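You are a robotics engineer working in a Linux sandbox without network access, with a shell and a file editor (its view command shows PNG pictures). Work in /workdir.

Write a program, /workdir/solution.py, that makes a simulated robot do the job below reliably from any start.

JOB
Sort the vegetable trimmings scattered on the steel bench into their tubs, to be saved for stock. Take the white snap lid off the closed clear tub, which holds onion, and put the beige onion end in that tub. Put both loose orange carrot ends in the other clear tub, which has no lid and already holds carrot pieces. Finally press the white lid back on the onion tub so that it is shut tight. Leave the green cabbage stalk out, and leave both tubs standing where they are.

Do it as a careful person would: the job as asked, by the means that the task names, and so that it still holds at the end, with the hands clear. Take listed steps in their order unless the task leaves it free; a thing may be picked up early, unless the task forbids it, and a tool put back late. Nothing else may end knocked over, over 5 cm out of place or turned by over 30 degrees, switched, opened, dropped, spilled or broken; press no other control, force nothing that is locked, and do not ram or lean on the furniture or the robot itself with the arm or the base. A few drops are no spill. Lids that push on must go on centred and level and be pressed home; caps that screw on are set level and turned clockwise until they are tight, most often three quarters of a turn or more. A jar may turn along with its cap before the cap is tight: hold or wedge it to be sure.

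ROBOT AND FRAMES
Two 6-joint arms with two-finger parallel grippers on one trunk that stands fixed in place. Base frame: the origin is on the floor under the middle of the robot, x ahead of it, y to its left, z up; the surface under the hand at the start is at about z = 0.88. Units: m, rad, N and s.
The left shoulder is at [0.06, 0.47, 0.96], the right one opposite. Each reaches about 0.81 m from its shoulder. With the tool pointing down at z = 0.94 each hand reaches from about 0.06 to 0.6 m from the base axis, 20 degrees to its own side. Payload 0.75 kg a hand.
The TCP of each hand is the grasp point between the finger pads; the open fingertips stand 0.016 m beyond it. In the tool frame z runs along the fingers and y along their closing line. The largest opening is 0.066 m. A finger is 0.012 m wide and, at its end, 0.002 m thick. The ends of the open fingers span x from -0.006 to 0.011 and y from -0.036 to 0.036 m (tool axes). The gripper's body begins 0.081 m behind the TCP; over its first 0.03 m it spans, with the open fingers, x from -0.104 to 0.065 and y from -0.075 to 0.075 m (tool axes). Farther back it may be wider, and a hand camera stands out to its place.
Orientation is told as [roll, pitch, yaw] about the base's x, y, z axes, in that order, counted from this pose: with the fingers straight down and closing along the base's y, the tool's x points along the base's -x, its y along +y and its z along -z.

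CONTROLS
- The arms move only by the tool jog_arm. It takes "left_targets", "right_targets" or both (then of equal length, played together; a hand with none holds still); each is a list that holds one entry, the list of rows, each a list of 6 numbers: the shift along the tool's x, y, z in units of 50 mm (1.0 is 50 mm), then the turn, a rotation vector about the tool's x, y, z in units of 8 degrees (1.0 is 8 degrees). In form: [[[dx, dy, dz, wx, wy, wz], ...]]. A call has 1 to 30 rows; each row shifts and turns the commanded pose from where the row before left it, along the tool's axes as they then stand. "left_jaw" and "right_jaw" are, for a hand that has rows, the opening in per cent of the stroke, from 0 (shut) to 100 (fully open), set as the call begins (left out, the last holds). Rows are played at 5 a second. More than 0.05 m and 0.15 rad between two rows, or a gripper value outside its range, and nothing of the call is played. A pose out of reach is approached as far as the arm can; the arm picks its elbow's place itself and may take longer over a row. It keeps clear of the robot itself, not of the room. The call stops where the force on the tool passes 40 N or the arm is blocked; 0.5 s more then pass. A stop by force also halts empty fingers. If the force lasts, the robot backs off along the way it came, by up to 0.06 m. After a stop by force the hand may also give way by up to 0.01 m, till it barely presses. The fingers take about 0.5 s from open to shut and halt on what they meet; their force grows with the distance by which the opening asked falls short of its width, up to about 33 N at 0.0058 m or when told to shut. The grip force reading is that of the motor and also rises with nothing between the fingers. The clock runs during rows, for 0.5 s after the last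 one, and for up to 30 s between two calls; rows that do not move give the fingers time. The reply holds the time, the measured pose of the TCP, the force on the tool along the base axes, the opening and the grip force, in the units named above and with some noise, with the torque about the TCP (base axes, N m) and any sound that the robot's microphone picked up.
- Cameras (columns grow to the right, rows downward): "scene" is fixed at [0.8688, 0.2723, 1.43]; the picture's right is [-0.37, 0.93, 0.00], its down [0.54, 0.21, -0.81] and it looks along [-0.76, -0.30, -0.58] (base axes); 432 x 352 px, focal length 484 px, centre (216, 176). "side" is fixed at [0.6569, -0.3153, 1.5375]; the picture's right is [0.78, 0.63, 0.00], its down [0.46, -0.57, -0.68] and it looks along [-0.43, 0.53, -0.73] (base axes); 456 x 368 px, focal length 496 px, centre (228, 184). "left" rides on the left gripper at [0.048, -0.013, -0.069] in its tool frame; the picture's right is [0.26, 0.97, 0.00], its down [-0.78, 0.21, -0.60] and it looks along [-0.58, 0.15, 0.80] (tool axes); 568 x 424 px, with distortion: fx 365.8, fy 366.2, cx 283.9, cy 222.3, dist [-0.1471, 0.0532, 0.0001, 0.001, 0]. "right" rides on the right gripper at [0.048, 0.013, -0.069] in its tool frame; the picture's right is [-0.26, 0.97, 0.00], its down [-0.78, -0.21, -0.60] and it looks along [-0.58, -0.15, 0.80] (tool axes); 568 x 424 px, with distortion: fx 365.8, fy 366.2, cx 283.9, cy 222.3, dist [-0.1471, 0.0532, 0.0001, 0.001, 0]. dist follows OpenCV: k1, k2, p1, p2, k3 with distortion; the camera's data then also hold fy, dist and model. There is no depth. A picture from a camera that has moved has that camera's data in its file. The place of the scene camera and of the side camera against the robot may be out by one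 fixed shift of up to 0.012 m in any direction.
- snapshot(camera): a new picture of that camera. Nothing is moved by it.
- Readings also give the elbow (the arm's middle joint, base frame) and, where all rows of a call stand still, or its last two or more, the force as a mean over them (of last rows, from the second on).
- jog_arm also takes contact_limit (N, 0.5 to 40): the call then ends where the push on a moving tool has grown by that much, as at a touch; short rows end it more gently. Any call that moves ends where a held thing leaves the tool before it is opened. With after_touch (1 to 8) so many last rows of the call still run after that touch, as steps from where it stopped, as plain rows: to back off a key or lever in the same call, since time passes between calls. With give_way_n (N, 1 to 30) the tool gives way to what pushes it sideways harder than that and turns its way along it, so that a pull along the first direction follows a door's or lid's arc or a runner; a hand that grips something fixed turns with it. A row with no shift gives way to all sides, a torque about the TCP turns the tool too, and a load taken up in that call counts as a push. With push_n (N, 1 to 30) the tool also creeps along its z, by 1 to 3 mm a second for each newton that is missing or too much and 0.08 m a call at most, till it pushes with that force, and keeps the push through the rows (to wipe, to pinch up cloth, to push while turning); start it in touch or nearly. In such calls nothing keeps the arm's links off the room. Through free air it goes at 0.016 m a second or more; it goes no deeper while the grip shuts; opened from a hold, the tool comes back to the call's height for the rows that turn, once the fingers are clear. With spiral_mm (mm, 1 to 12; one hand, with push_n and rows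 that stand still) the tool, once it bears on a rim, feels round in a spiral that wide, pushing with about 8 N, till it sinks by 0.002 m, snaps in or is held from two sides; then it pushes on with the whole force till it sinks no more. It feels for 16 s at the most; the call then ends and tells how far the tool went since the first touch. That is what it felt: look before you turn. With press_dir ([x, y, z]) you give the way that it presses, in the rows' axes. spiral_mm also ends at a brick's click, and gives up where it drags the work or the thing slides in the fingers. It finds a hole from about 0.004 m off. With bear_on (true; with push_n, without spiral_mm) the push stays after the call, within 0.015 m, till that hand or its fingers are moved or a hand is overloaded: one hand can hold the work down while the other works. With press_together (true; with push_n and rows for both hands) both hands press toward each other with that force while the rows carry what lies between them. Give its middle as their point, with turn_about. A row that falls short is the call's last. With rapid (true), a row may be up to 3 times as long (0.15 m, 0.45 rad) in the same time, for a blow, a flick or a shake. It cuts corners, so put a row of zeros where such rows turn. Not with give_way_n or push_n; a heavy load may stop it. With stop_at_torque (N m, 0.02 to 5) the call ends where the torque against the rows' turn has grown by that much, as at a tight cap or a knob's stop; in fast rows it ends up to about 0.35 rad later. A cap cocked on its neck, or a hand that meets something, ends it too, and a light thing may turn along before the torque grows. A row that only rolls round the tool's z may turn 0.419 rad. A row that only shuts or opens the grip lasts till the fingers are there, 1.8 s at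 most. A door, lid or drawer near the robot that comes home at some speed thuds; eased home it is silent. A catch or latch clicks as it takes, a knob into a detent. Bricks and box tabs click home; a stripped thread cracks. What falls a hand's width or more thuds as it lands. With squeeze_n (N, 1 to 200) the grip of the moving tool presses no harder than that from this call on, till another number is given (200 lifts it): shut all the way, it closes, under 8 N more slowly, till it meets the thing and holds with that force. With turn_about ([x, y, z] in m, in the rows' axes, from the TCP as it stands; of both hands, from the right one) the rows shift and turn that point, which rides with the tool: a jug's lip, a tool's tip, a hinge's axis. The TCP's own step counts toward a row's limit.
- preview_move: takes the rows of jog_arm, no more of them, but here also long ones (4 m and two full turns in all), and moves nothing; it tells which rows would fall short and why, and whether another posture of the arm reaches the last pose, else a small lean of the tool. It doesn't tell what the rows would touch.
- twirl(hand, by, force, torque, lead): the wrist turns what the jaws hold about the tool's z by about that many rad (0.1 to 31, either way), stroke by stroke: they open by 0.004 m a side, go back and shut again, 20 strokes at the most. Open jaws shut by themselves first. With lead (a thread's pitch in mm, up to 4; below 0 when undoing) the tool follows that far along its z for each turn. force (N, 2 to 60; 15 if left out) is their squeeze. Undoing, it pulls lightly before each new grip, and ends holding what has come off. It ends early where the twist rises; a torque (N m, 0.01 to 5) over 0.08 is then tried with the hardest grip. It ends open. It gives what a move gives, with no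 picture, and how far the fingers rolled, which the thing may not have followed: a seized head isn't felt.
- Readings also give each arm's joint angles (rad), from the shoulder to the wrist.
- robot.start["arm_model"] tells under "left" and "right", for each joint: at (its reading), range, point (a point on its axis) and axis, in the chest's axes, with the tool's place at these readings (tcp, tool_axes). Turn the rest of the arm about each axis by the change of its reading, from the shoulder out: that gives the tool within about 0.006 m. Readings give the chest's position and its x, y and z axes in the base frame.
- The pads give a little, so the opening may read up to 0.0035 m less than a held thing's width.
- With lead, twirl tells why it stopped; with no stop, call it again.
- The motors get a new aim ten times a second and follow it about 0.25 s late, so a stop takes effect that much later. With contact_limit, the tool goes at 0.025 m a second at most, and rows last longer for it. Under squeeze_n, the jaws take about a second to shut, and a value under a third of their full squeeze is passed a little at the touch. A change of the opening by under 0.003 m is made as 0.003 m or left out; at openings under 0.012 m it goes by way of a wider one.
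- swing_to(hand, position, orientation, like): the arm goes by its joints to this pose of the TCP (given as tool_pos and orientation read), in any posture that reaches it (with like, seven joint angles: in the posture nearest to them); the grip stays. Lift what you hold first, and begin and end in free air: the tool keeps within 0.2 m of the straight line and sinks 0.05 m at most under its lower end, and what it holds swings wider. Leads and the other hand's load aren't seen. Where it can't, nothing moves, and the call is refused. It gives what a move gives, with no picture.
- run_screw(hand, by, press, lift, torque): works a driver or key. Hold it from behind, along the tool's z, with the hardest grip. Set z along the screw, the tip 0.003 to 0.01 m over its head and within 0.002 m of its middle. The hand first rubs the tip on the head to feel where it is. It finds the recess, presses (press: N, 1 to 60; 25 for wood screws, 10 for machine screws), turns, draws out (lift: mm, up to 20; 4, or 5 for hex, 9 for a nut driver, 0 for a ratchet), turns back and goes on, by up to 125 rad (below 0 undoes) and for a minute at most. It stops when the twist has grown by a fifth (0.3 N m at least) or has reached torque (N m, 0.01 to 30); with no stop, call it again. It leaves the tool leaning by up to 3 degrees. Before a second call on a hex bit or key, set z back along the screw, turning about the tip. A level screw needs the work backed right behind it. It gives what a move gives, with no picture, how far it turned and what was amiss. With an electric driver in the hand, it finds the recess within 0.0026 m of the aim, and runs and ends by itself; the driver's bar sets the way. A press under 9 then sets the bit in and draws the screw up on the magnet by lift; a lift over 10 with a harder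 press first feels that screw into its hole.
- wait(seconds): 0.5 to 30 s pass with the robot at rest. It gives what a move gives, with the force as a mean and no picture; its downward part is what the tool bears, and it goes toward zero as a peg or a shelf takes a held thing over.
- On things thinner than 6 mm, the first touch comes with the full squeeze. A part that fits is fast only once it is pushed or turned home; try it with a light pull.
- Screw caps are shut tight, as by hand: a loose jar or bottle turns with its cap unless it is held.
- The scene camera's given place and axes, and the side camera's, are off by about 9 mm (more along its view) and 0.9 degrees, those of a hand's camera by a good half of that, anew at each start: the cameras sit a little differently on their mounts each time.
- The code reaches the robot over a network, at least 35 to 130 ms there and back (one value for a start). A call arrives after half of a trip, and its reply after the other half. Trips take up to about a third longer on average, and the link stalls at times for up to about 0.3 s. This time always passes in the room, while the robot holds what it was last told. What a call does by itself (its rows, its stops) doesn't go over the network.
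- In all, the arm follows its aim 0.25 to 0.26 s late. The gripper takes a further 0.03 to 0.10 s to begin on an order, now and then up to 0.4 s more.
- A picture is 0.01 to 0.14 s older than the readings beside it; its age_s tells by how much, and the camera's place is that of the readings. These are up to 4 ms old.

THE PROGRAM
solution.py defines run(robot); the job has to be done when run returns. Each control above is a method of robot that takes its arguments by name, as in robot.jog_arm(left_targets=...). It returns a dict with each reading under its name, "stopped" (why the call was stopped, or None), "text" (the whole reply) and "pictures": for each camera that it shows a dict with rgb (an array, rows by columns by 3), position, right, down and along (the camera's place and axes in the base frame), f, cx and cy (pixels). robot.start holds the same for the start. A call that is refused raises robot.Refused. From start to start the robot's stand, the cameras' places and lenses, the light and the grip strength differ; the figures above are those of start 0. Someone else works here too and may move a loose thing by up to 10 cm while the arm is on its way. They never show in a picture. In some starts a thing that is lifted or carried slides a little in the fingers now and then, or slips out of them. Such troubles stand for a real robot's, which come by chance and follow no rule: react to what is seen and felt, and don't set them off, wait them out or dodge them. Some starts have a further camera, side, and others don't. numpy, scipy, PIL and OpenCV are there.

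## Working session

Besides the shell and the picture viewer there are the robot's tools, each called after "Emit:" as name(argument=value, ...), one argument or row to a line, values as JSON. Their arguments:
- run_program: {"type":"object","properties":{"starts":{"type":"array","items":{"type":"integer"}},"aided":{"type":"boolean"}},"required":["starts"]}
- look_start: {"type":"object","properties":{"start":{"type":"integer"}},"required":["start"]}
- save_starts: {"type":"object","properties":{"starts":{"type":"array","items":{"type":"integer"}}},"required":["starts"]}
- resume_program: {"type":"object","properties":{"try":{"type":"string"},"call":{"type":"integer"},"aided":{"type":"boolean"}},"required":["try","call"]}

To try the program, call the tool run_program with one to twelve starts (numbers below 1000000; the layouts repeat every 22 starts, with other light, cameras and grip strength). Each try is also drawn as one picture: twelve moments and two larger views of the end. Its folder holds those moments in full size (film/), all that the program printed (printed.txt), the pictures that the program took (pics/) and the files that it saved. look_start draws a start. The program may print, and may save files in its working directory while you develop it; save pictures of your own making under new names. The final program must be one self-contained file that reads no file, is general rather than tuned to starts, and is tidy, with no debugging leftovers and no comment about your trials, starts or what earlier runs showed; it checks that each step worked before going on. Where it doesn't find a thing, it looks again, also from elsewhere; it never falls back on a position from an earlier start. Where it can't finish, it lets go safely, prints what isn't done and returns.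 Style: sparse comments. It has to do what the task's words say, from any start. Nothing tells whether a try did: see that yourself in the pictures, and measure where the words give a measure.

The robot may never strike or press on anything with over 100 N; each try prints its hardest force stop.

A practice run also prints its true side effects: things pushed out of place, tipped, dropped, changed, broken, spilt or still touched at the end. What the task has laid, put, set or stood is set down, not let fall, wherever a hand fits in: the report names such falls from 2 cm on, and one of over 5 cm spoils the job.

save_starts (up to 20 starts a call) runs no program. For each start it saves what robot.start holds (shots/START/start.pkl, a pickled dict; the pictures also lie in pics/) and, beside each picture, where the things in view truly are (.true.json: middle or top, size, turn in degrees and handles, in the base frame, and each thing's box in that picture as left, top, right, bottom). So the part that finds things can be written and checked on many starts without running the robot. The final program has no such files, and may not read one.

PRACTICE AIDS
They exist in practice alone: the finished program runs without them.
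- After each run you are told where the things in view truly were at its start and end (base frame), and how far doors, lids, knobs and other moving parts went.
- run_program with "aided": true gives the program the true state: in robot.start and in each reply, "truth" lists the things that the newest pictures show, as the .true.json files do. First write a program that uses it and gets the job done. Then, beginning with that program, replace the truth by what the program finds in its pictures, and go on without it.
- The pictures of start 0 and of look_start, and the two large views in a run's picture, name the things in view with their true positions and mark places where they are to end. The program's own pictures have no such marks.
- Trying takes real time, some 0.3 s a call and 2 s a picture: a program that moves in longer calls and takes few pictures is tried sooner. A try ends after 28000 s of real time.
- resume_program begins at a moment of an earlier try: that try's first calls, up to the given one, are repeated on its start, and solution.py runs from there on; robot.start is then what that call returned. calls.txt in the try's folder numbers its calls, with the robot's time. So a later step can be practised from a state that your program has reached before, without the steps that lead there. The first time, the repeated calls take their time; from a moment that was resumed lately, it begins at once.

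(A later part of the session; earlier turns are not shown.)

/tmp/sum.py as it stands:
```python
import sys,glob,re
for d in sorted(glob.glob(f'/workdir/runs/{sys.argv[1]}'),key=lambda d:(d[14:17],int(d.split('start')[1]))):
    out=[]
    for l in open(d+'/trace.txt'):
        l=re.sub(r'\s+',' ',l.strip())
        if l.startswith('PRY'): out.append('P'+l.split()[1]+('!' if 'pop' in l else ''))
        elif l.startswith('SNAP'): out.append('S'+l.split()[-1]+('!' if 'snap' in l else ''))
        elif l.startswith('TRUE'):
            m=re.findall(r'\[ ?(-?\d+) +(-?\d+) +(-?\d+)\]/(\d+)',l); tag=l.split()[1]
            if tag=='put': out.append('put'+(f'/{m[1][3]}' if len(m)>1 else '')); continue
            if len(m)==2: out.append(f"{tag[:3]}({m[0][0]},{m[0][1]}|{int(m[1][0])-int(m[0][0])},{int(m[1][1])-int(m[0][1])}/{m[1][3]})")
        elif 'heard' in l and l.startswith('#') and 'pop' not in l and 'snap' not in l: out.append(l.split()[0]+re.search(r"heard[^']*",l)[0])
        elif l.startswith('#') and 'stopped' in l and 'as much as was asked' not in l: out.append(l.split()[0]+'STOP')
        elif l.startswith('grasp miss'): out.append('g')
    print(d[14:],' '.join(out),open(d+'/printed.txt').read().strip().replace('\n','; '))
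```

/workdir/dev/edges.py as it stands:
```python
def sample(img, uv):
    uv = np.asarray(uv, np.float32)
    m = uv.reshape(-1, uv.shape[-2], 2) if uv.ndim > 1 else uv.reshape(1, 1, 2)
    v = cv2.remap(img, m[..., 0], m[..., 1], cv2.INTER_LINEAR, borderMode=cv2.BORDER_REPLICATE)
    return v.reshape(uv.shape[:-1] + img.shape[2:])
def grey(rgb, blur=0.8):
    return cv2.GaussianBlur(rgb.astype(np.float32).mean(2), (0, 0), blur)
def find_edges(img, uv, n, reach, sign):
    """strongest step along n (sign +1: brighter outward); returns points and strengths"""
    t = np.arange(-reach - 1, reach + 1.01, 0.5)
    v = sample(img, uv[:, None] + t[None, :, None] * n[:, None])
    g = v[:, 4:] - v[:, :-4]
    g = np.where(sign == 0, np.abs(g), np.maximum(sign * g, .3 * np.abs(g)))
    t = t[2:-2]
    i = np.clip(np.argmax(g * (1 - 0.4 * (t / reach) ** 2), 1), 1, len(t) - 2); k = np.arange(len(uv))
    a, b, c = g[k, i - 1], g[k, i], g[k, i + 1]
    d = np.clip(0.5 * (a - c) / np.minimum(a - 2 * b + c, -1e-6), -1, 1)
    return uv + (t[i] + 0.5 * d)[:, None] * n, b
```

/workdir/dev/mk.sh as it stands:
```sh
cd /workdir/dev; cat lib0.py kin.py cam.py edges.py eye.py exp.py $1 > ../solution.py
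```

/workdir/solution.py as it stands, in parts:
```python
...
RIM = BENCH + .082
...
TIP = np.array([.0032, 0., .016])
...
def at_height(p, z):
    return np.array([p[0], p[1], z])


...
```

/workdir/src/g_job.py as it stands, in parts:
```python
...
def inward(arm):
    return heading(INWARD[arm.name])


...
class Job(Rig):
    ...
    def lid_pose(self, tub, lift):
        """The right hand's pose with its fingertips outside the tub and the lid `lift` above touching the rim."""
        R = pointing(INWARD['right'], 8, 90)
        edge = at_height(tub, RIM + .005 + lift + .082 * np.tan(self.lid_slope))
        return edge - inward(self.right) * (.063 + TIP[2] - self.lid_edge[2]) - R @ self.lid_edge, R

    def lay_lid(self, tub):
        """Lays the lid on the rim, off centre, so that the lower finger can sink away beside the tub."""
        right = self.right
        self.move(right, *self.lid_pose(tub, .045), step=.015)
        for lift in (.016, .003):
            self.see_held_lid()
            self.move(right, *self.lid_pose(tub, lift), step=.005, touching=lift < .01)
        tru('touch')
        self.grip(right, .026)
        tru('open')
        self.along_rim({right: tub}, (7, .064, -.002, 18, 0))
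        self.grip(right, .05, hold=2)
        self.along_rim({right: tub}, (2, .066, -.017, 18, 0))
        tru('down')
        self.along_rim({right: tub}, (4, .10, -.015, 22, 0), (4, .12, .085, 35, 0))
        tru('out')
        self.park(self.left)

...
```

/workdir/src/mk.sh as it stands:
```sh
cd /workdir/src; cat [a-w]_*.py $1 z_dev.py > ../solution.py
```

```bash
cd /workdir; python3 /tmp/sum.py '040*'; python3 /tmp/tr.py 040_start13 138 | grep -v " pic $" | head -70
```

```text
040_start13 P10 P12! pop(396,-22|0,0/0) tou(396,-24|3,-20/17) ope(396,-24|3,-21/13) dow(396,-24|3,-23/7) out(396,-24|3,-23/7) nud(396,-24|0,1/0) cen(396,-24|0,1/0) lef(397,-31|-7,40/9) nud(396,-22|-1,0/2) cen(396,-22|-1,0/2) tou(397,-25|2,-19/24) ope(397,-25|3,-21/18) dow(397,-25|5,-25/8) out(397,-25|5,-25/8) nud(397,-22|-1,0/0) S6! end(396,-24|0,0/0) False; True
    rim (4,0.11,0.085,35,0) [([109.4,-2.1,87.9])]
#143 scene pic scene tub[.397,-.031,.921]/0 tub lid[.39,.009,.963]/9
    TRUE left tub[397 -31 921]/0 lid[390 9 963]/9
#145 right pic right tub[.397,-.031,.921]/0
    lid [(([-6.3,31.6,2. ]),([-9.1,-1.2]),(0.97)),(([-5.8,32.4,1.5]),([-9.1,-1.2]),(0.92))]
    rim (6,0.08,-0.018,25,0) [([77.4,-1.5,-18.4])]
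    rim (3,0.068,-0.018,25,0) [([67.1,0.6,-17.3])]
    rim (3,0.056,-0.018,25,0) [([56.2,1.6,-18.6])]
    nudge left True [-0.1308 0.9914 0. ] 30 [1.169 -4.2492 0.3138]
    rim (4,0.11,0.085,35,0) [([108.1,1.7,89.8])]
#160 scene pic tub lid[.395,-.022,.964]/2
    TRUE nudged tub[396 -22 921]/0 lid[395 -22 964]/2
    lid [(([-2.1,0.8,2.9]),([-0.1,-2.1]),(1.0)),(([-1.3,0.6,2.8]),([-0.1,-1.9]),(1.0))]
    TRUE centred tub[396 -22 921]/0 lid[395 -22 964]/2
    side [-0.7 -0.7 3.9] [-0.5 -1.5] 0.88 89
    side [-0.7 -1.1 1.4] [-0.6 -1.7] 0.9 87
    side [-0.9 -1.1 1.4] [-0.5 -1.6] 0.95 81
    side [0.5 -0.2 3. ] [-0.4 -2.5] 0.77 78
    side [-3.4 2.2 2.1] [0.4 -1.2] 0.79 76
    side [-1.6 1. 0.8] [0.3 -1. ] 0.84 72
    rim (4,0.072,-0.008,14,0) [([69.4,-3.7,-0.9]),([70.5,0.2,-5.9])]
    near [(([-0.9,-0.3,0.1]),(0.9),([0. ,-1.7])),(([-0.5,0.2,0.8]),(0.89),([-0. ,-0.6]))]
    rim (4,0.046,0.017,38,0) [([45.6,0.3,17.8])]
    rim (4,0.045,0.008,38,0) [([46.1,-1.7,6.4])]
    rim (3,0.08,-0.01,18,0) [([79.8,0.2,-9.6])]
    rim (3,0.073,-0.01,18,0) [([71.8,1.2,-9.7])]
    rim (3,0.073,0.004,18,0) [([73.1,1.5,2.2])]
    rim (3,0.072,-0.01,18,0) [([71.8,0.2,-8.7])]
    rim (3,0.064,-0.01,18,0) [([64.5,-0.1,-10.2])]
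    rim (3,0.0555,-0.01,18,0) [([55.5,-0.4,-9.4])]
    rim (7,0.055,0.009,18,0) [([54.4,-0.8,9.9])]
    rim (4,0.047,0.009,18,0) [([47.9,0.3,8.6])]
    rim (4,0.11,0.085,35,0) [([111.7,3. ,84.6])]
    rim (4,0.032,0.095,8,0) [([33.4,0. ,93.7])]
#201 left pic left tub[.397,-.025,.921]/0 tub lid[.432,-.21,1.041]/23
    open tub [2.8201 -2.6874 -0.4327] 0.81 128
    open tub [0.2619 0.0428 -0.4383] 0.81 128
#205 left pic tub lid[.401,-.046,1.018]/25
    held lid [-2.4 -1.3 -0.8] [-22.9 -3.5] 0.93 62
#207 left pic tub lid[.398,-.045,.994]/24
    held lid [-1.5 -2.3 0.3] [-21. -0.9] 0.89 56
#209 scene pic scene tub[.397,-.025,.921]/0 tub lid[.399,-.044,.979]/24
    TRUE touch tub[397 -25 921]/0 lid[399 -44 979]/24
#211 scene pic tub lid[.4,-.046,.976]/18
    TRUE open tub[397 -25 921]/0 lid[400 -46 976]/18
    rim (7,0.064,-0.002,18,0) [([62.3,-1.9,0.2])]
    rim (2,0.066,-0.017,18,0) [([64.4,-0.3,-16.8])]
#215 scene pic tub lid[.402,-.05,.965]/8
    TRUE down tub[397 -25 921]/0 lid[402 -50 965]/8
    rim (4,0.12,0.085,35,0) [([120.4,-4.2,88. ])]
    TRUE out tub[397 -25 921]/0 lid[402 -50 965]/8
#220 right pic right tub[.397,-.025,.921]/0
    lid [(([4.4,-25.1,1.4]),([7.7,1.5]),(0.96)),(([5. ,-24.7,1.7]),([7.4,1.5]),(1.0))]
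    rim (6,0.08,-0.018,25,0) [([80.2,2. ,-19.1])]
    rim (3,0.068,-0.018,25,0) [([68. ,-3.7,-19. ])]
    rim (3,0.056,-0.018,25,0) [([56.8,-0.2,-19.1])]
    nudge right True [0.1951 -0.9808 0. ] 25 [-0.4135 5.0098 1.146 ]
    rim (4,0.11,0.085,35,0) [([110.6,0.9,84.1])]
#234 scene pic scene tub[.397,-.022,.921]/0
    TRUE nudged tub[397 -22 921]/0 lid[396 -22 962]/0
#237 right pic right tub[.397,-.022,.921]/0
    lid [(([-0.9,2.1,-0.1]),([-0.2,0.5]),(0.98)),(([-0.1,2.1,-0.2]),([0. ,0.5]),(1.0))]
#243 press<press_lid right n=2 p=[0.3883,-0.026,0.9877] F=[-0.3,0.3,9.9] w=0.0 t=456.5  ['heard: snap']
    SNAP heard: snap 6
#246 scene pic tub lid[.396,-.024,.961]/0
    TRUE end tub[396 -24 921]/0 lid[396 -24 961]/0
```

```bash
cd /workdir/src; sh mk.sh
```

```text
(no output)
```

Emit:
run_program(
  starts=[100,103,106,17,18,19,20,21],
  aided=true,
)

```text
start 100: the program ran to its end; ended at 323 s after 191 calls; force stops 0; side effects: none; picture: runs/041_start100/film.png
truly, at the start (base frame, m): food tub middle [0.45, -0.02, 0.921], turned 90.0 degrees; onion end middle [0.349, 0.059, 0.89], turned 90.0 degrees; carrot end middle [0.352, 0.153, 0.889], turned 91.0 degrees; food tub middle [0.45, 0.24, 0.921], turned 90.0 degrees; carrot end middle [0.455, 0.11, 0.888], turned 91.0 degrees; food tub lid middle [0.45, -0.02, 0.961], turned 90.0 degrees; ramekin middle [0.41, -0.16, 0.9], turned 90.0 degrees; peeled onion half middle [0.424, -0.02, 0.895], turned 90.0 degrees; peeled onion half middle [0.463, -0.043, 0.895], turned 90.0 degrees; old carrot piece middle [0.437, 0.238, 0.892], turned 101.0 degrees; peeled onion half middle [0.463, 0.002, 0.895], turned 90.0 degrees; old carrot piece middle [0.469, 0.246, 0.893], turned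 101.0 degrees; cabbage stalk middle [0.371, 0.36, 0.89], turned 90.0 degrees; table spoon middle [0.623, 0.25, 0.885], turned -179.0 degrees; fork middle [0.627, 0.205, 0.885], turned 178.0 degrees
truly, at the end (base frame, m): food tub middle [0.446, -0.027, 0.921], turned 89.0 degrees; onion end middle [0.445, -0.032, 0.911], turned 130.0 degrees; carrot end middle [0.458, 0.237, 0.916], turned 95.0 degrees; food tub middle [0.45, 0.241, 0.921], turned 90.0 degrees; carrot end middle [0.446, 0.263, 0.895], turned 116.0 degrees; cabbage stalk middle [0.371, 0.36, 0.89], turned 90.0 degrees; old carrot piece middle [0.432, 0.235, 0.892], turned 110.0 degrees; old carrot piece middle [0.469, 0.244, 0.893], turned 87.0 degrees; ramekin middle [0.41, -0.16, 0.9], turned 90.0 degrees; sponge middle [0.59, 0.44, 0.896]; table spoon middle [0.621, 0.34, 0.885], turned -177.0 degrees; table spoon middle [0.623, 0.25, 0.885], turned -179.0 degrees; fork middle [0.637, 0.295, 0.885], turned -177.0 degrees; food tub lid middle [0.446, -0.027, 0.961], turned 91.0 degrees; fork middle [0.627, 0.205, 0.885], turned 178.0 degrees; dinner plate middle [0.65, -0.26, 0.892], turned 90.0 degrees

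start 103: the program ran to its end; ended at 318 s after 188 calls; force stops 0; side effects: none; picture: runs/041_start103/film.png
truly, at the start (base frame, m): food tub middle [0.45, -0.02, 0.921], turned 90.0 degrees; onion end middle [0.349, 0.059, 0.89], turned 90.0 degrees; carrot end middle [0.352, 0.153, 0.889], turned 91.0 degrees; food tub middle [0.45, 0.24, 0.921], turned 90.0 degrees; carrot end middle [0.455, 0.11, 0.888], turned 91.0 degrees; food tub lid middle [0.45, -0.02, 0.961], turned 90.0 degrees; old carrot piece middle [0.437, 0.238, 0.892], turned 101.0 degrees; ramekin middle [0.41, -0.16, 0.9], turned 90.0 degrees; peeled onion half middle [0.424, -0.02, 0.895], turned 90.0 degrees; old carrot piece middle [0.469, 0.246, 0.893], turned 101.0 degrees; cabbage stalk middle [0.371, 0.36, 0.89], turned 90.0 degrees; peeled onion half middle [0.463, 0.002, 0.895], turned 90.0 degrees; table spoon middle [0.623, 0.25, 0.885], turned -179.0 degrees; fork middle [0.627, 0.205, 0.885], turned 178.0 degrees; table spoon middle [0.621, 0.34, 0.885], turned -177.0 degrees; fork middle [0.637, 0.295, 0.885], turned -177.0 degrees
truly, at the end (base frame, m): food tub middle [0.443, -0.024, 0.921], turned 88.0 degrees; onion end middle [0.444, -0.031, 0.91], turned 135.0 degrees; carrot end middle [0.453, 0.236, 0.909], turned 82.0 degrees; food tub middle [0.449, 0.241, 0.921], turned 90.0 degrees; carrot end middle [0.442, 0.269, 0.893], turned 166.0 degrees; cabbage stalk middle [0.371, 0.36, 0.89], turned 90.0 degrees; old carrot piece middle [0.435, 0.237, 0.892], turned 104.0 degrees; old carrot piece middle [0.468, 0.246, 0.893], turned 94.0 degrees; ramekin middle [0.41, -0.16, 0.9], turned 90.0 degrees; sponge middle [0.59, 0.44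, 0.896]; table spoon middle [0.621, 0.34, 0.885], turned -177.0 degrees; table spoon middle [0.623, 0.25, 0.885], turned -179.0 degrees; fork middle [0.637, 0.295, 0.885], turned -177.0 degrees; food tub lid middle [0.443, -0.024, 0.961], turned 89.0 degrees; fork middle [0.627, 0.205, 0.885], turned 178.0 degrees

start 106: the program ran to its end; ended at 340 s after 196 calls; force stops 0; side effects: none; picture: runs/041_start106/film.png
truly, at the start (base frame, m): food tub middle [0.45, -0.02, 0.921], turned 90.0 degrees; onion end middle [0.349, 0.059, 0.89], turned 90.0 degrees; carrot end middle [0.352, 0.153, 0.889], turned 91.0 degrees; food tub middle [0.45, 0.24, 0.921], turned 90.0 degrees; carrot end middle [0.455, 0.11, 0.888], turned 91.0 degrees; food tub lid middle [0.45, -0.02, 0.961], turned 90.0 degrees; ramekin middle [0.41, -0.16, 0.9], turned 90.0 degrees; peeled onion half middle [0.424, -0.02, 0.895], turned 90.0 degrees; peeled onion half middle [0.463, -0.043, 0.895], turned 90.0 degrees; peeled onion half middle [0.463, 0.002, 0.895], turned 90.0 degrees; old carrot piece middle [0.437, 0.238, 0.892], turned 101.0 degrees; old carrot piece middle [0.469, 0.246, 0.893], turned 101.0 degrees; cabbage stalk middle [0.371, 0.36, 0.89], turned 90.0 degrees
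truly, at the end (base frame, m): food tub middle [0.447, -0.026, 0.921], turned 89.0 degrees; onion end middle [0.448, -0.035, 0.911], turned 131.0 degrees; carrot end middle [0.462, 0.259, 0.913], turned 72.0 degrees; food tub middle [0.451, 0.241, 0.921], turned 90.0 degrees; carrot end middle [0.444, 0.254, 0.902], turned 123.0 degrees; cabbage stalk middle [0.371, 0.36, 0.89], turned 90.0 degrees; old carrot piece middle [0.435, 0.238, 0.892], turned 105.0 degrees; old carrot piece middle [0.467, 0.246, 0.893], turned 89.0 degrees; ramekin middle [0.41, -0.16, 0.9], turned 90.0 degrees; sponge middle [0.59, 0.44, 0.896]; table spoon middle [0.621, 0.34, 0.885], turned -177.0 degrees; table spoon middle [0.623, 0.25, 0.885], turned -179.0 degrees; fork middle [0.637, 0.295, 0.885], turned -177.0 degrees; food tub lid middle [0.447, -0.026, 0.961], turned 93.0 degrees; fork middle [0.627, 0.205, 0.885], turned 178.0 degrees

start 17: the program ran to its end; ended at 377 s after 223 calls; force stops 0; side effects: none; picture: runs/041_start17/film.png
truly, at the start (base frame, m): food tub middle [0.4, 0.03, 0.921], turned 90.0 degrees; onion end middle [0.299, 0.109, 0.89], turned 90.0 degrees; carrot end middle [0.302, 0.203, 0.889], turned 91.0 degrees; food tub middle [0.4, 0.29, 0.921], turned 90.0 degrees; carrot end middle [0.405, 0.16, 0.888], turned 91.0 degrees; food tub lid middle [0.4, 0.03, 0.961], turned 90.0 degrees; old carrot piece middle [0.387, 0.288, 0.892], turned 101.0 degrees; old carrot piece middle [0.419, 0.296, 0.893], turned 101.0 degrees; peeled onion half middle [0.374, 0.03, 0.895], turned 90.0 degrees; peeled onion half middle [0.413, 0.052, 0.895], turned 90.0 degrees; cabbage stalk middle [0.321, 0.41, 0.89], turned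 90.0 degrees; peeled onion half middle [0.413, 0.007, 0.895], turned 90.0 degrees; table spoon middle [0.573, 0.3, 0.885], turned -179.0 degrees; fork middle [0.577, 0.255, 0.885], turned 178.0 degrees; ramekin middle [0.36, -0.11, 0.9], turned 90.0 degrees; table spoon middle [0.571, 0.39, 0.885], turned -177.0 degrees
truly, at the end (base frame, m): food tub middle [0.399, 0.024, 0.921], turned 89.0 degrees; onion end middle [0.385, -0.004, 0.9], turned 144.0 degrees; carrot end middle [0.407, 0.284, 0.911], turned -132.0 degrees; food tub middle [0.402, 0.291, 0.921], turned 90.0 degrees; carrot end middle [0.4, 0.313, 0.895], turned 113.0 degrees; cabbage stalk middle [0.321, 0.41, 0.89], turned 90.0 degrees; old carrot piece middle [0.382, 0.285, 0.892], turned 113.0 degrees; old carrot piece middle [0.426, 0.297, 0.893], turned 92.0 degrees; sponge middle [0.54, 0.49, 0.896]; table spoon middle [0.571, 0.39, 0.885], turned -177.0 degrees; table spoon middle [0.573, 0.3, 0.885], turned -179.0 degrees; fork middle [0.587, 0.345, 0.885], turned -177.0 degrees; ramekin middle [0.36, -0.11, 0.9], turned 90.0 degrees; fork middle [0.577, 0.255, 0.885], turned 178.0 degrees; food tub lid middle [0.399, 0.024, 0.961], turned 89.0 degrees; dinner plate middle [0.6, -0.21, 0.892], turned 90.0 degrees

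start 18: the program ran to its end; ended at 314 s after 190 calls; force stops 0; side effects: none; picture: runs/041_start18/film.png
truly, at the start (base frame, m): food tub middle [0.45, -0.02, 0.921], turned 90.0 degrees; onion end middle [0.349, 0.059, 0.89], turned 90.0 degrees; carrot end middle [0.352, 0.153, 0.889], turned 91.0 degrees; food tub middle [0.45, 0.24, 0.921], turned 90.0 degrees; carrot end middle [0.455, 0.11, 0.888], turned 91.0 degrees; food tub lid middle [0.45, -0.02, 0.961], turned 90.0 degrees; peeled onion half middle [0.424, -0.02, 0.895], turned 90.0 degrees; old carrot piece middle [0.437, 0.238, 0.892], turned 101.0 degrees; ramekin middle [0.41, -0.16, 0.9], turned 90.0 degrees; old carrot piece middle [0.469, 0.246, 0.893], turned 101.0 degrees; cabbage stalk middle [0.371, 0.36, 0.89], turned 90.0 degrees; table spoon middle [0.623, 0.25, 0.885], turned -179.0 degrees; fork middle [0.627, 0.205, 0.885], turned 178.0 degrees; table spoon middle [0.621, 0.34, 0.885], turned -177.0 degrees; fork middle [0.637, 0.295, 0.885], turned -177.0 degrees
truly, at the end (base frame, m): food tub middle [0.447, -0.021, 0.921], turned 88.0 degrees; onion end middle [0.449, -0.028, 0.91], turned 133.0 degrees; carrot end middle [0.465, 0.224, 0.907], turned 56.0 degrees; food tub middle [0.458, 0.249, 0.921], turned 91.0 degrees; carrot end middle [0.453, 0.259, 0.892], turned 107.0 degrees; cabbage stalk middle [0.371, 0.36, 0.89], turned 90.0 degrees; old carrot piece middle [0.431, 0.232, 0.892], turned 135.0 degrees; old carrot piece middle [0.484, 0.234, 0.893], turned 78.0 degrees; ramekin middle [0.41, -0.16, 0.9], turned 90.0 degrees; sponge middle [0.59, 0.44, 0.896]; table spoon middle [0.621, 0.34, 0.885], turned -177.0 degrees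; table spoon middle [0.623, 0.25, 0.885], turned -179.0 degrees; fork middle [0.637, 0.295, 0.885], turned -177.0 degrees; food tub lid middle [0.447, -0.021, 0.961], turned 88.0 degrees; fork middle [0.627, 0.205, 0.885], turned 178.0 degrees

start 19: the program ran to its end; ended at 333 s after 196 calls; force stops 0; side effects: none; picture: runs/041_start19/film.png
truly, at the start (base frame, m): food tub middle [0.4, -0.02, 0.921], turned 90.0 degrees; onion end middle [0.299, 0.059, 0.89], turned 90.0 degrees; carrot end middle [0.302, 0.153, 0.889], turned 91.0 degrees; food tub middle [0.4, 0.24, 0.921], turned 90.0 degrees; carrot end middle [0.405, 0.11, 0.888], turned 91.0 degrees; food tub lid middle [0.4, -0.02, 0.961], turned 90.0 degrees; old carrot piece middle [0.387, 0.238, 0.892], turned 101.0 degrees; ramekin middle [0.36, -0.16, 0.9], turned 90.0 degrees; peeled onion half middle [0.374, -0.02, 0.895], turned 90.0 degrees; old carrot piece middle [0.419, 0.246, 0.893], turned 101.0 degrees; cabbage stalk middle [0.321, 0.36, 0.89], turned 90.0 degrees; peeled onion half middle [0.413, 0.002, 0.895], turned 90.0 degrees; table spoon middle [0.573, 0.25, 0.885], turned -179.0 degrees; fork middle [0.577, 0.205, 0.885], turned 178.0 degrees; table spoon middle [0.571, 0.34, 0.885], turned -177.0 degrees; fork middle [0.587, 0.295, 0.885], turned -177.0 degrees
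truly, at the end (base frame, m): food tub middle [0.396, -0.029, 0.921], turned 89.0 degrees; onion end middle [0.417, -0.038, 0.911], turned 128.0 degrees; carrot end middle [0.408, 0.241, 0.917], turned 106.0 degrees; food tub middle [0.4, 0.241, 0.921], turned 90.0 degrees; carrot end middle [0.397, 0.262, 0.897], turned 103.0 degrees; cabbage stalk middle [0.321, 0.36, 0.89], turned 90.0 degrees; old carrot piece middle [0.383, 0.237, 0.892], turned 106.0 degrees; old carrot piece middle [0.416, 0.246, 0.893], turned 90.0 degrees; ramekin middle [0.36, -0.16, 0.9], turned 90.0 degrees; sponge middle [0.54, 0.44, 0.896]; table spoon middle [0.571, 0.34, 0.885], turned -177.0 degrees; table spoon middle [0.573, 0.25, 0.885], turned -179.0 degrees; fork middle [0.587, 0.295, 0.885], turned -177.0 degrees; fork middle [0.577, 0.205, 0.885], turned 178.0 degrees; food tub lid middle [0.396, -0.029, 0.961], turned 90.0 degrees; dinner plate middle [0.6, -0.26, 0.892], turned 90.0 degrees

start 20: the program ran to its end; ended at 336 s after 194 calls; force stops 0; side effects: none; picture: runs/041_start20/film.png
truly, at the start (base frame, m): food tub middle [0.4, 0.03, 0.921], turned 90.0 degrees; onion end middle [0.299, 0.109, 0.89], turned 90.0 degrees; carrot end middle [0.302, 0.203, 0.889], turned 91.0 degrees; food tub middle [0.4, 0.29, 0.921], turned 90.0 degrees; carrot end middle [0.405, 0.16, 0.888], turned 91.0 degrees; old carrot piece middle [0.387, 0.288, 0.892], turned 101.0 degrees; old carrot piece middle [0.419, 0.296, 0.893], turned 101.0 degrees; cabbage stalk middle [0.321, 0.41, 0.89], turned 90.0 degrees; food tub lid middle [0.4, 0.03, 0.961], turned 90.0 degrees; table spoon middle [0.573, 0.3, 0.885], turned -179.0 degrees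; peeled onion half middle [0.413, 0.052, 0.895], turned 90.0 degrees; peeled onion half middle [0.374, 0.03, 0.895], turned 90.0 degrees; fork middle [0.577, 0.255, 0.885], turned 178.0 degrees; table spoon middle [0.571, 0.39, 0.885], turned -177.0 degrees; fork middle [0.587, 0.345, 0.885], turned -177.0 degrees; sponge middle [0.54, 0.49, 0.896]
truly, at the end (base frame, m): food tub middle [0.401, 0.026, 0.921], turned 89.0 degrees; onion end middle [0.401, 0.018, 0.91], turned 137.0 degrees; carrot end middle [0.402, 0.27, 0.904], turned 77.0 degrees; food tub middle [0.399, 0.292, 0.921], turned 90.0 degrees; carrot end middle [0.397, 0.315, 0.895], turned 119.0 degrees; cabbage stalk middle [0.321, 0.41, 0.89], turned 90.0 degrees; old carrot piece middle [0.382, 0.287, 0.892], turned 102.0 degrees; old carrot piece middle [0.421, 0.295, 0.893], turned 91.0 degrees; table spoon middle [0.571, 0.39, 0.885], turned -177.0 degrees; table spoon middle [0.573, 0.3, 0.885], turned -179.0 degrees; fork middle [0.587, 0.345, 0.885], turned -177.0 degrees; ramekin middle [0.36, -0.11, 0.9], turned 90.0 degrees; fork middle [0.577, 0.255, 0.885], turned 178.0 degrees; food tub lid middle [0.401, 0.026, 0.961], turned 86.0 degrees; dinner plate middle [0.6, -0.21, 0.892], turned 90.0 degrees; peeled onion half middle [0.415, 0.042, 0.895], turned 86.0 degrees

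start 21: the program ran to its end; ended at 336 s after 193 calls; force stops 0; side effects: none; picture: runs/041_start21/film.png
truly, at the start (base frame, m): food tub middle [0.45, -0.02, 0.921], turned 90.0 degrees; onion end middle [0.349, 0.059, 0.89], turned 90.0 degrees; carrot end middle [0.352, 0.153, 0.889], turned 91.0 degrees; food tub middle [0.45, 0.24, 0.921], turned 90.0 degrees; carrot end middle [0.455, 0.11, 0.888], turned 91.0 degrees; food tub lid middle [0.45, -0.02, 0.961], turned 90.0 degrees; old carrot piece middle [0.437, 0.238, 0.892], turned 101.0 degrees; ramekin middle [0.41, -0.16, 0.9], turned 90.0 degrees; peeled onion half middle [0.424, -0.02, 0.895], turned 90.0 degrees; old carrot piece middle [0.469, 0.246, 0.893], turned 101.0 degrees; cabbage stalk middle [0.371, 0.36, 0.89], turned 90.0 degrees; peeled onion half middle [0.463, 0.002, 0.895], turned 90.0 degrees; table spoon middle [0.623, 0.25, 0.885], turned -179.0 degrees; fork middle [0.627, 0.205, 0.885], turned 178.0 degrees; table spoon middle [0.621, 0.34, 0.885], turned -177.0 degrees; fork middle [0.637, 0.295, 0.885], turned -177.0 degrees
truly, at the end (base frame, m): food tub middle [0.446, -0.034, 0.921], turned 88.0 degrees; onion end middle [0.448, -0.043, 0.911], turned 121.0 degrees; carrot end middle [0.465, 0.258, 0.916], turned 91.0 degrees; food tub middle [0.45, 0.241, 0.921], turned 90.0 degrees; carrot end middle [0.448, 0.265, 0.897], turned 125.0 degrees; cabbage stalk middle [0.371, 0.36, 0.89], turned 90.0 degrees; old carrot piece middle [0.436, 0.238, 0.892], turned 104.0 degrees; old carrot piece middle [0.466, 0.247, 0.893], turned 91.0 degrees; ramekin middle [0.41, -0.16, 0.9], turned 90.0 degrees; sponge middle [0.59, 0.44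, 0.896]; table spoon middle [0.621, 0.34, 0.885], turned -177.0 degrees; table spoon middle [0.623, 0.25, 0.885], turned -179.0 degrees; fork middle [0.637, 0.295, 0.885], turned -177.0 degrees; food tub lid middle [0.446, -0.034, 0.961], turned 86.0 degrees; fork middle [0.627, 0.205, 0.885], turned 178.0 degrees
```

```bash
cd /workdir; python3 /tmp/sum.py '041*'
```

```text
041_start17 P10 P12 P14! pop(399,29|0,0/0) g put/17 g put/20 g put/23 tou(400,26|6,-22/23) ope(400,26|5,-25/14) dow(400,26|5,-27/8) out(400,26|5,-27/8) nud(400,26|0,0/0) S15! end(399,24|0,0/0) 
041_start18 P10 P12! pop(448,-18|0,-1/0) g put/25 g put/26 g put/27 tou(449,-22|2,-25/27) ope(449,-22|1,-28/21) dow(449,-22|1,-31/8) out(449,-22|1,-31/8) nud(449,-19|0,1/0) S18! end(447,-21|0,0/0) 
041_start19 P10 P12 P14! pop(397,-23|0,-1/0) g put/25 g put/26 g put/26 tou(398,-27|3,-24/26) ope(398,-27|4,-26/24) dow(398,-27|5,-31/8) out(398,-27|5,-31/8) nud(398,-28|0,1/0) S12! end(396,-29|0,0/0) 
041_start20 P10! pop(401,29|0,-1/0) g put/14 g put/16 g put/18 tou(401,25|4,-21/18) ope(401,25|4,-22/9) dow(401,25|3,-22/7) out(401,25|3,-22/7) nud(403,27|0,1/0) S12! end(401,26|0,0/0) 
041_start21 P10 P12! pop(446,-25|1,0/0) g put/18 g put/20 g put/22 tou(447,-29|3,-22/22) ope(447,-29|7,-30/23) dow(447,-29|8,-33/8) out(447,-29|8,-33/8) nud(448,-32|0,1/0) S9! end(446,-34|0,0/0) 
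041_start100 P10 P12! pop(447,-21|0,0/0) g put/14 g put/16 g put/17 tou(447,-23|2,-19/18) ope(447,-23|3,-21/10) dow(447,-23|3,-22/7) out(447,-23|3,-22/7) nud(448,-24|0,0/0) S15! end(446,-27|0,0/0) 
041_start103 P10 P12! pop(445,-21|0,0/0) g put/15 g put/17 g put/19 tou(444,-24|2,-20/17) ope(444,-24|2,-22/9) dow(444,-24|1,-23/7) out(444,-24|1,-23/7) nud(444,-23|0,1/0) S12! end(443,-24|0,0/0) 
041_start106 P10 P12 P14! pop(447,-21|0,0/0) g put/16 g put/19 g put/21 tou(448,-23|0,-23/22) ope(448,-23|1,-25/18) dow(448,-23|1,-28/8) out(448,-23|1,-28/8) nud(450,-22|0,0/0) S21! end(447,-26|0,0/0) 
```

```bash
cd /workdir; for d in runs/041*; do echo $d $(grep -h "held lid" $d/trace.txt | sed 's/  */ /g' | tail -1) $(grep -h "grip<pinch" $d/trace.txt | grep -o "w=[0-9.]*") $(grep -h -A0 "rim (4, 0.047\|rim (4, 0.045" $d/trace.txt | grep -o "array.*" | sed 's/array//g; s/  */ /g'); done; grep -h "miss\|plan" runs/041*/trace.txt | sed 's/  */ /g' | paste - - - - - - | cut -c1-330 | head -30
```

```text
runs/041_start100 held lid [ 3.9 -4.1 -2. ] [-16. 0.7] 0.89 56 w=0.0072 ([44. , 0.8, 7.8])] ([48.3, -1. , 7.4])]
runs/041_start103 held lid [ 5.2 -3.7 -3. ] [-15.2 0.2] 0.86 56 w=0.0074 ([45.3, 1.3, 7.6])] ([50.3, -2.3, 6.2])]
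runs/041_start106 held lid [ 1.6 -1.1 -1.2] [-22. -4.2] 0.81 52 w=0.007 ([45.8, -1. , 7. ])] ([47.9, 0.9, 6.7])]
runs/041_start17 held lid [ 1.3 -3.3 -3.2] [-19.6 -1.8] 0.72 50 w=0.007 ([43.9, 1.2, 8.1])] ([48.9, 0.2, 6.3])]
runs/041_start18 held lid [ 2. -1.9 -4.6] [-25.5 -1.4] 0.75 48 w=0.007 ([43.8, 0.5, 9.4])] ([48.3, -2. , 8.3])]
runs/041_start19 held lid [ 3.6 -0. -2.2] [-26.3 -6.3] 0.77 53 w=0.007 ([43.1, 2.4, 11. ])] ([48.4, -0.7, 7.1])]
runs/041_start20 held lid [ 5.1 -2.4 -2.2] [-14.6 0.5] 0.81 47 w=0.007 ([44.1, 0.9, 8.6])] ([48.7, -1.2, 5.9])]
runs/041_start21 held lid [ 2.7 1.3 -2.3] [-25.5 -6.4] 0.54 31 w=0.0071 ([45.7, 1. , 7.3])] ([49.1, 0.9, 8.9])]
 plan 0.4 0.2 lean 10 z 0.8971 stretch 0.4919	 plan 0.2 0.2 lean 10 z 0.8971 stretch 0.493	 grasp miss [-0.9803 -1.6158 0.5154]	 plan 13.1 10.2 lean 30 z 0.9451 stretch 0.559	 put miss [0.7049 0.078 0.7907]	 plan 1.4 0.0 lean 0 z 0.896 stretch 0.5497
 plan 1.1 0.0 lean 0 z 0.896 stretch 0.549	 grasp miss [-0.4184 0.1005 0.7392]	 plan 2.5 2.3 lean 5 z 0.92 stretch 0.4643	 put miss [-0.873 -0.1861 0.0001]	 plan 0.2 0.0 lean 0 z 0.896 stretch 0.4517	 plan 0.0 0.0 lean 0 z 0.896 stretch 0.4501
 grasp miss [ 0.4956 -0.5998 0.1143]	 plan 2.6 2.6 lean 5 z 0.9252 stretch 0.4675	 put miss [ 0.42 -2.2292 0.1657]	 plan 0.4 0.2 lean 10 z 0.8971 stretch 0.496	 plan 0.2 0.2 lean 10 z 0.8971 stretch 0.4963	 grasp miss [0.5732 0.2368 0.6155]
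 plan 13.2 10.1 lean 30 z 0.9449 stretch 0.5602	 plan 13.2 10.1 lean 30 z 0.9449 stretch 0.5614	 put miss [-0.2893 -3.2288 5.0394]	 plan 1.6 0.0 lean 0 z 0.896 stretch 0.5514	 plan 1.6 0.0 lean 0 z 0.896 stretch 0.5518	 grasp miss [-1.946 -1.6145 0.6499]
 plan 2.5 2.4 lean 5 z 0.9202 stretch 0.4683	 put miss [0.9979 2.2728 0.7928]	 plan 0.2 0.0 lean 0 z 0.896 stretch 0.4538	 plan 0.0 0.0 lean 0 z 0.896 stretch 0.4538	 grasp miss [0.0847 0.5222 0.742 ]	 plan 2.6 2.5 lean 5 z 0.9248 stretch 0.4689
 put miss [ 1.8942 -0.5773 1.6955]	 plan 0.4 0.2 lean 10 z 0.8971 stretch 0.4999	 plan 0.2 0.2 lean 10 z 0.8971 stretch 0.4977	 grasp miss [-1.4421 -2.7469 0.6133]	 plan 14.5 10.5 lean 30 z 0.9453 stretch 0.5649	 put miss [-0.979 -4.7658 4.5211]
 plan 2.3 0.0 lean 0 z 0.896 stretch 0.5557	 plan 2.0 0.0 lean 0 z 0.896 stretch 0.5551	 grasp miss [-1.5621 1.2676 1.2195]	 plan 2.5 2.3 lean 5 z 0.9201 stretch 0.469	 put miss [-3.2054 0.3317 10.4579]	 plan 0.2 0.0 lean 0 z 0.896 stretch 0.4585
 plan 0.0 0.0 lean 0 z 0.896 stretch 0.4554	 grasp miss [-2.0753 -0.6699 0.5316]	 plan 2.6 2.5 lean 5 z 0.9248 stretch 0.4718	 put miss [-2.4224 1.5627 11.896 ]	 plan 0.5 0.2 lean 10 z 0.8971 stretch 0.4275	 plan 0.2 0.2 lean 10 z 0.8971 stretch 0.4278
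 grasp miss [0.5645 0.2742 0.4873]	 plan 5.2 5.0 lean 20 z 0.9328 stretch 0.5357	 put miss [0.7183 0.2988 2.7217]	 plan 0.3 0.0 lean 0 z 0.896 stretch 0.4831	 plan 0.4 0.3 lean 0 z 0.896 stretch 0.4836	 grasp miss [-0.8927 -0.9048 0.8964]
 plan 2.5 2.5 lean 5 z 0.9247 stretch 0.4056	 put miss [-0.7285 -2.2925 0.962 ]	 plan 0.2 0.0 lean 0 z 0.896 stretch 0.3857	 plan 0.0 0.0 lean 0 z 0.896 stretch 0.3854	 grasp miss [ 0.418 -1.9521 0.3254]	 plan 2.6 2.5 lean 5 z 0.9248 stretch 0.4063
 plan 2.7 2.6 lean 5 z 0.9252 stretch 0.4054	 put miss [0.8846 1.5953 1.2756]	 plan 0.4 0.2 lean 10 z 0.8971 stretch 0.4994	 plan 0.2 0.2 lean 10 z 0.8971 stretch 0.4971	 grasp miss [-0.3106 -1.4953 0.1455]	 plan 14.7 10.6 lean 30 z 0.9453 stretch 0.5652
 plan 14.6 10.6 lean 30 z 0.9453 stretch 0.5659	 put miss [0.3928 0.1052 1.2094]	 plan 2.2 0.0 lean 0 z 0.896 stretch 0.5553	 plan 2.0 0.0 lean 0 z 0.896 stretch 0.5553	 grasp miss [0.8672 0.4829 1.2307]	 plan 2.5 2.5 lean 5 z 0.9247 stretch 0.4704
 put miss [-0.5079 0.3244 -0.5567]	 plan 0.2 0.0 lean 0 z 0.896 stretch 0.457	 plan 0.0 0.0 lean 0 z 0.896 stretch 0.4568	 grasp miss [-0.4422 -0.5875 0.3325]	 plan 2.6 2.5 lean 5 z 0.9248 stretch 0.4731	 put miss [-1.285 1.2057 7.2743]
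 plan 0.5 0.2 lean 10 z 0.8971 stretch 0.4677	 plan 0.2 0.2 lean 10 z 0.8971 stretch 0.4676	 grasp miss [0.8442 0.6949 0.8868]	 plan 10.8 8.0 lean 25 z 0.9391 stretch 0.5592	 put miss [0.2451 0.4975 0.0416]	 plan 0.2 0.0 lean 0 z 0.896 stretch 0.5171
 plan 0.5 0.5 lean 0 z 0.896 stretch 0.5184	 grasp miss [1.2401 0.6178 1.1189]	 plan 2.3 2.2 lean 5 z 0.9201 stretch 0.4292	 put miss [-0.2669 -0.3411 0.3691]	 plan 0.2 0.0 lean 0 z 0.896 stretch 0.4226	 plan 0.0 0.0 lean 0 z 0.896 stretch 0.4229
 grasp miss [0.9327 0.2648 0.6667]	 plan 2.6 2.6 lean 5 z 0.9252 stretch 0.4303	 put miss [-1.8569 0.9183 6.7119]	 plan 0.5 0.2 lean 10 z 0.8971 stretch 0.4271	 plan 0.2 0.2 lean 10 z 0.8971 stretch 0.4262	 grasp miss [0.5062 0.1973 0.8405]
 plan 5.2 4.4 lean 15 z 0.9316 stretch 0.5424	 put miss [ 0.3572 -0.3068 -0.4142]	 plan 0.3 0.0 lean 0 z 0.896 stretch 0.4812	 plan 0.1 0.1 lean 0 z 0.896 stretch 0.4804	 grasp miss [0.3823 0.1391 1.2762]	 plan 2.5 2.3 lean 5 z 0.9201 stretch 0.3997
 put miss [0.8797 0.7378 0.8172]	 plan 0.5 0.2 lean 10 z 0.8961 stretch 0.4092	 plan 0.1 0.0 lean 0 z 0.896 stretch 0.3837	 grasp miss [ 0.0577 -0.857 0.7493]	 plan 2.6 2.5 lean 5 z 0.9248 stretch 0.4017	 put miss [-0.7727 -0.9526 4.7721]
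 plan 0.4 0.2 lean 10 z 0.8971 stretch 0.4932	 plan 0.2 0.2 lean 10 z 0.8971 stretch 0.4938	 grasp miss [-0.21 -0.1759 2.1704]	 plan 14.3 10.6 lean 30 z 0.945 stretch 0.5636	 plan 14.8 10.6 lean 30 z 0.945 stretch 0.5671	 put miss [ 0.404 -0.2698 0.9575]
 plan 1.7 0.0 lean 0 z 0.896 stretch 0.5516	 plan 1.4 0.0 lean 0 z 0.896 stretch 0.5511	 grasp miss [0.2963 0.1902 5.112 ]	 plan 2.4 2.2 lean 5 z 0.9202 stretch 0.4682	 put miss [-0.0448 -0.0953 2.8911]	 plan 0.2 0.0 lean 0 z 0.896 stretch 0.454
 plan 0.0 0.0 lean 0 z 0.896 stretch 0.4515	 grasp miss [ 2.4358 -1.1767 0.5078]	 plan 2.6 2.5 lean 5 z 0.9248 stretch 0.4692	 put miss [-1.1305 2.0098 7.2342]		
```

View /workdir/runs/041_start18/film.png

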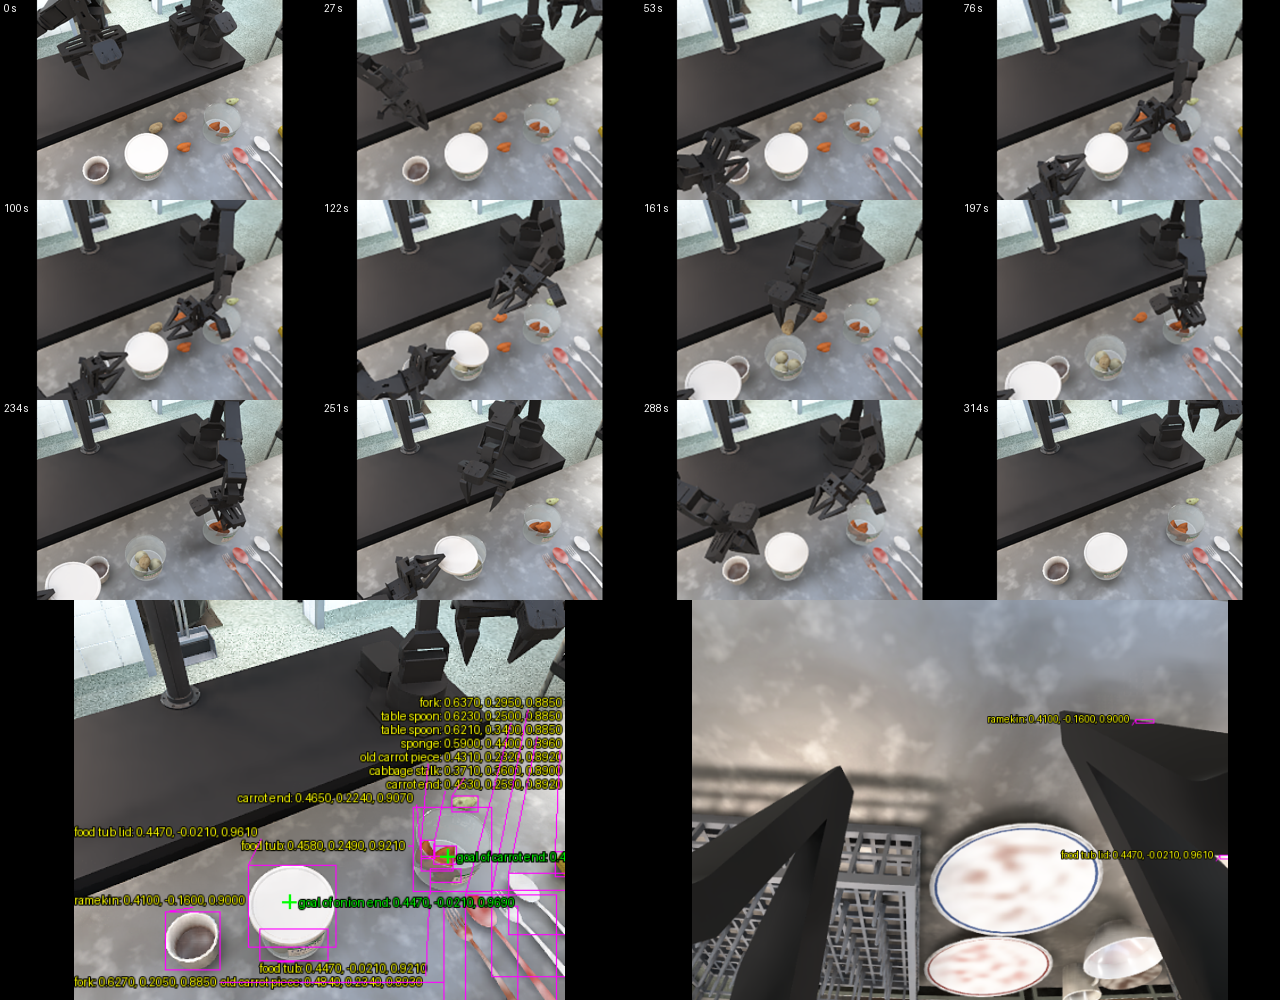

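```bash
cd /workdir/src; python3 - <<'E'
s=open('g_job.py').read()
old=s[s.index("        edge = at_height(tub, RIM + .005 + lift"):s.index("    def lay_lid")]
new="""        edge = at_height(tub, RIM + .005 + lift + .08 * np.tan(self.lid_slope))
        tips = .063 - .05 * (1 - np.cos(self.lid_slope))
        return edge - inward(self.right) * (tips + TIP[2] - self.lid_edge[2]) - R @ self.lid_edge, R

"""
s=s.replace(old,new).replace("The right hand's pose with its fingertips outside the tub and the lid `lift` above touching the rim.","The right hand's pose with its fingertips over the near rim and the lid `lift` above touching it.")
open('g_job.py','w').write(s)
E
cat > mkfinal.py <<'E'
import glob,re
s=''.join(open(f).read() for f in sorted(glob.glob('/workdir/src/[a-w]_*.py')))
s='\n'.join(l for l in s.split('\n') if not re.match(r'\s*(note|tru)\(',l)).rstrip()+'\n'
open('/workdir/solution.py','w').write(s)
E
python3 mkfinal.py; cd ..; wc -l solution.py; python3 -m pyflakes solution.py 2>&1 | head; python3 - <<'E'
import ast,re
src=open('/workdir/solution.py').read(); t=ast.parse(src)
for f in ast.walk(t):
    if isinstance(f,ast.FunctionDef):
        st={n.id for n in ast.walk(f) if isinstance(n,ast.Name) and isinstance(n.ctx,ast.Store)}|{a.arg for a in f.args.args}
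        ld={n.id for n in ast.walk(f) if isinstance(n,ast.Name) and isinstance(n.ctx,ast.Load)}
        if st-ld-{'_'}: print(f.name,st-ld-{'_'})
        if len(re.findall(r'\b'+f.name+r'\b',src))<2: print('unused def',f.name)
for a in set(re.findall(r'self\.(\w+)',src)):
    if len(re.findall(r'\.'+a+r'\b',src))<2 and 'def '+a not in src and a+' =' not in src.replace('self.'+a,''): print('attr',a)
for n in t.body:
    if isinstance(n,ast.Assign):
        for x in ast.walk(n.targets[0]):
            if isinstance(x,ast.Name) and len(re.findall(r'\b'+x.id+r'\b',src))<2: print('const',x.id)
print(max(map(len,src.split('\n'))), re.findall(r'tries=\d',src))
E
grep -n "def pieces" -A4 solution.py; grep -n "class \|^def " solution.py | head -60; grep -n -B3 "^class Arm\|^def sample\|^def log_colour\|^class Rig\|^SURVEY\|^# Round" solution.py
```

```text
1135 solution.py
python3.13: No module named pyflakes
unused def run
see_open_tub {'self'}
rim_pose {'self'}
146 ['tries=1', 'tries=6', 'tries=1']
893:    def pieces(self, view):
894-        pieces = find_pieces(view, self.white, self.tubs.values())
895-        return pieces
896-
897-    def find_piece(self, kind):
18:class Failed(Exception):
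22:def unit(v):
26:def turn(v):
30:def turn_vector(R):
34:def tilted(t):
39:def squared_up(M):
44:def heading(az):
48:def bearing(v):
52:def apart(a, b):
56:def at_height(p, z):
60:def pointing(az, dip, roll=0.):
67:def tool_reading(reply, name):
72:class Arm:
206:def sample(image, uv):
213:def find_edges(image, uv, normals, reach, sign):
225:class Camera:
251:class Eye:
288:class View(Camera):
322:def outline(view, shape, centre, tilt):
343:def contrast(step, sign):
347:def unevenness(view, centres):
355:class Fit:
424:def search(view, shape, z=LID_Z, count=3):
450:def calibrate(arms, groups):
473:def log_colour(view):
477:def white_of(fit):
482:class Piece:
492:def find_pieces(view, white, tubs):
525:def hand_points(width):
534:def clearance(points, solids=(), inside=None):
547:def excess(value, limit, scale):
551:def cheapest(arm, options):
563:def way_out(R):
567:def plan_grasp(arm, piece, solids):
580:def plan_release(arm, tub, solids):
594:class Rig:
680:def inward(arm):
684:def seated(lid):
688:class Job(Rig):
1127:def run(robot):
69-    return np.array(reply[name + '_tool_pos']), R
70-
71-
72:class Arm:
--
203-        return p + R @ self.lower_tip()
204-
205-
206:def sample(image, uv):
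--
308-        return self
309-
310-
311:# Round shapes about the middle of a seated lid. A ring is: radius, height, the side of it that shows,
--
470-    return centres
471-
472-
473:def log_colour(view):
--
591-    return cheapest(arm, options)
592-
593-
594:class Rig:
--
670-                return self.look(arm)
671-        return None
672-
673:SURVEY = [(.40, 0.), (.40, .20), (.40, .38), (.30, .10), (.30, .28), (.52, .12), (.30, -.08), (.28, .45), (.52, .32)]
```

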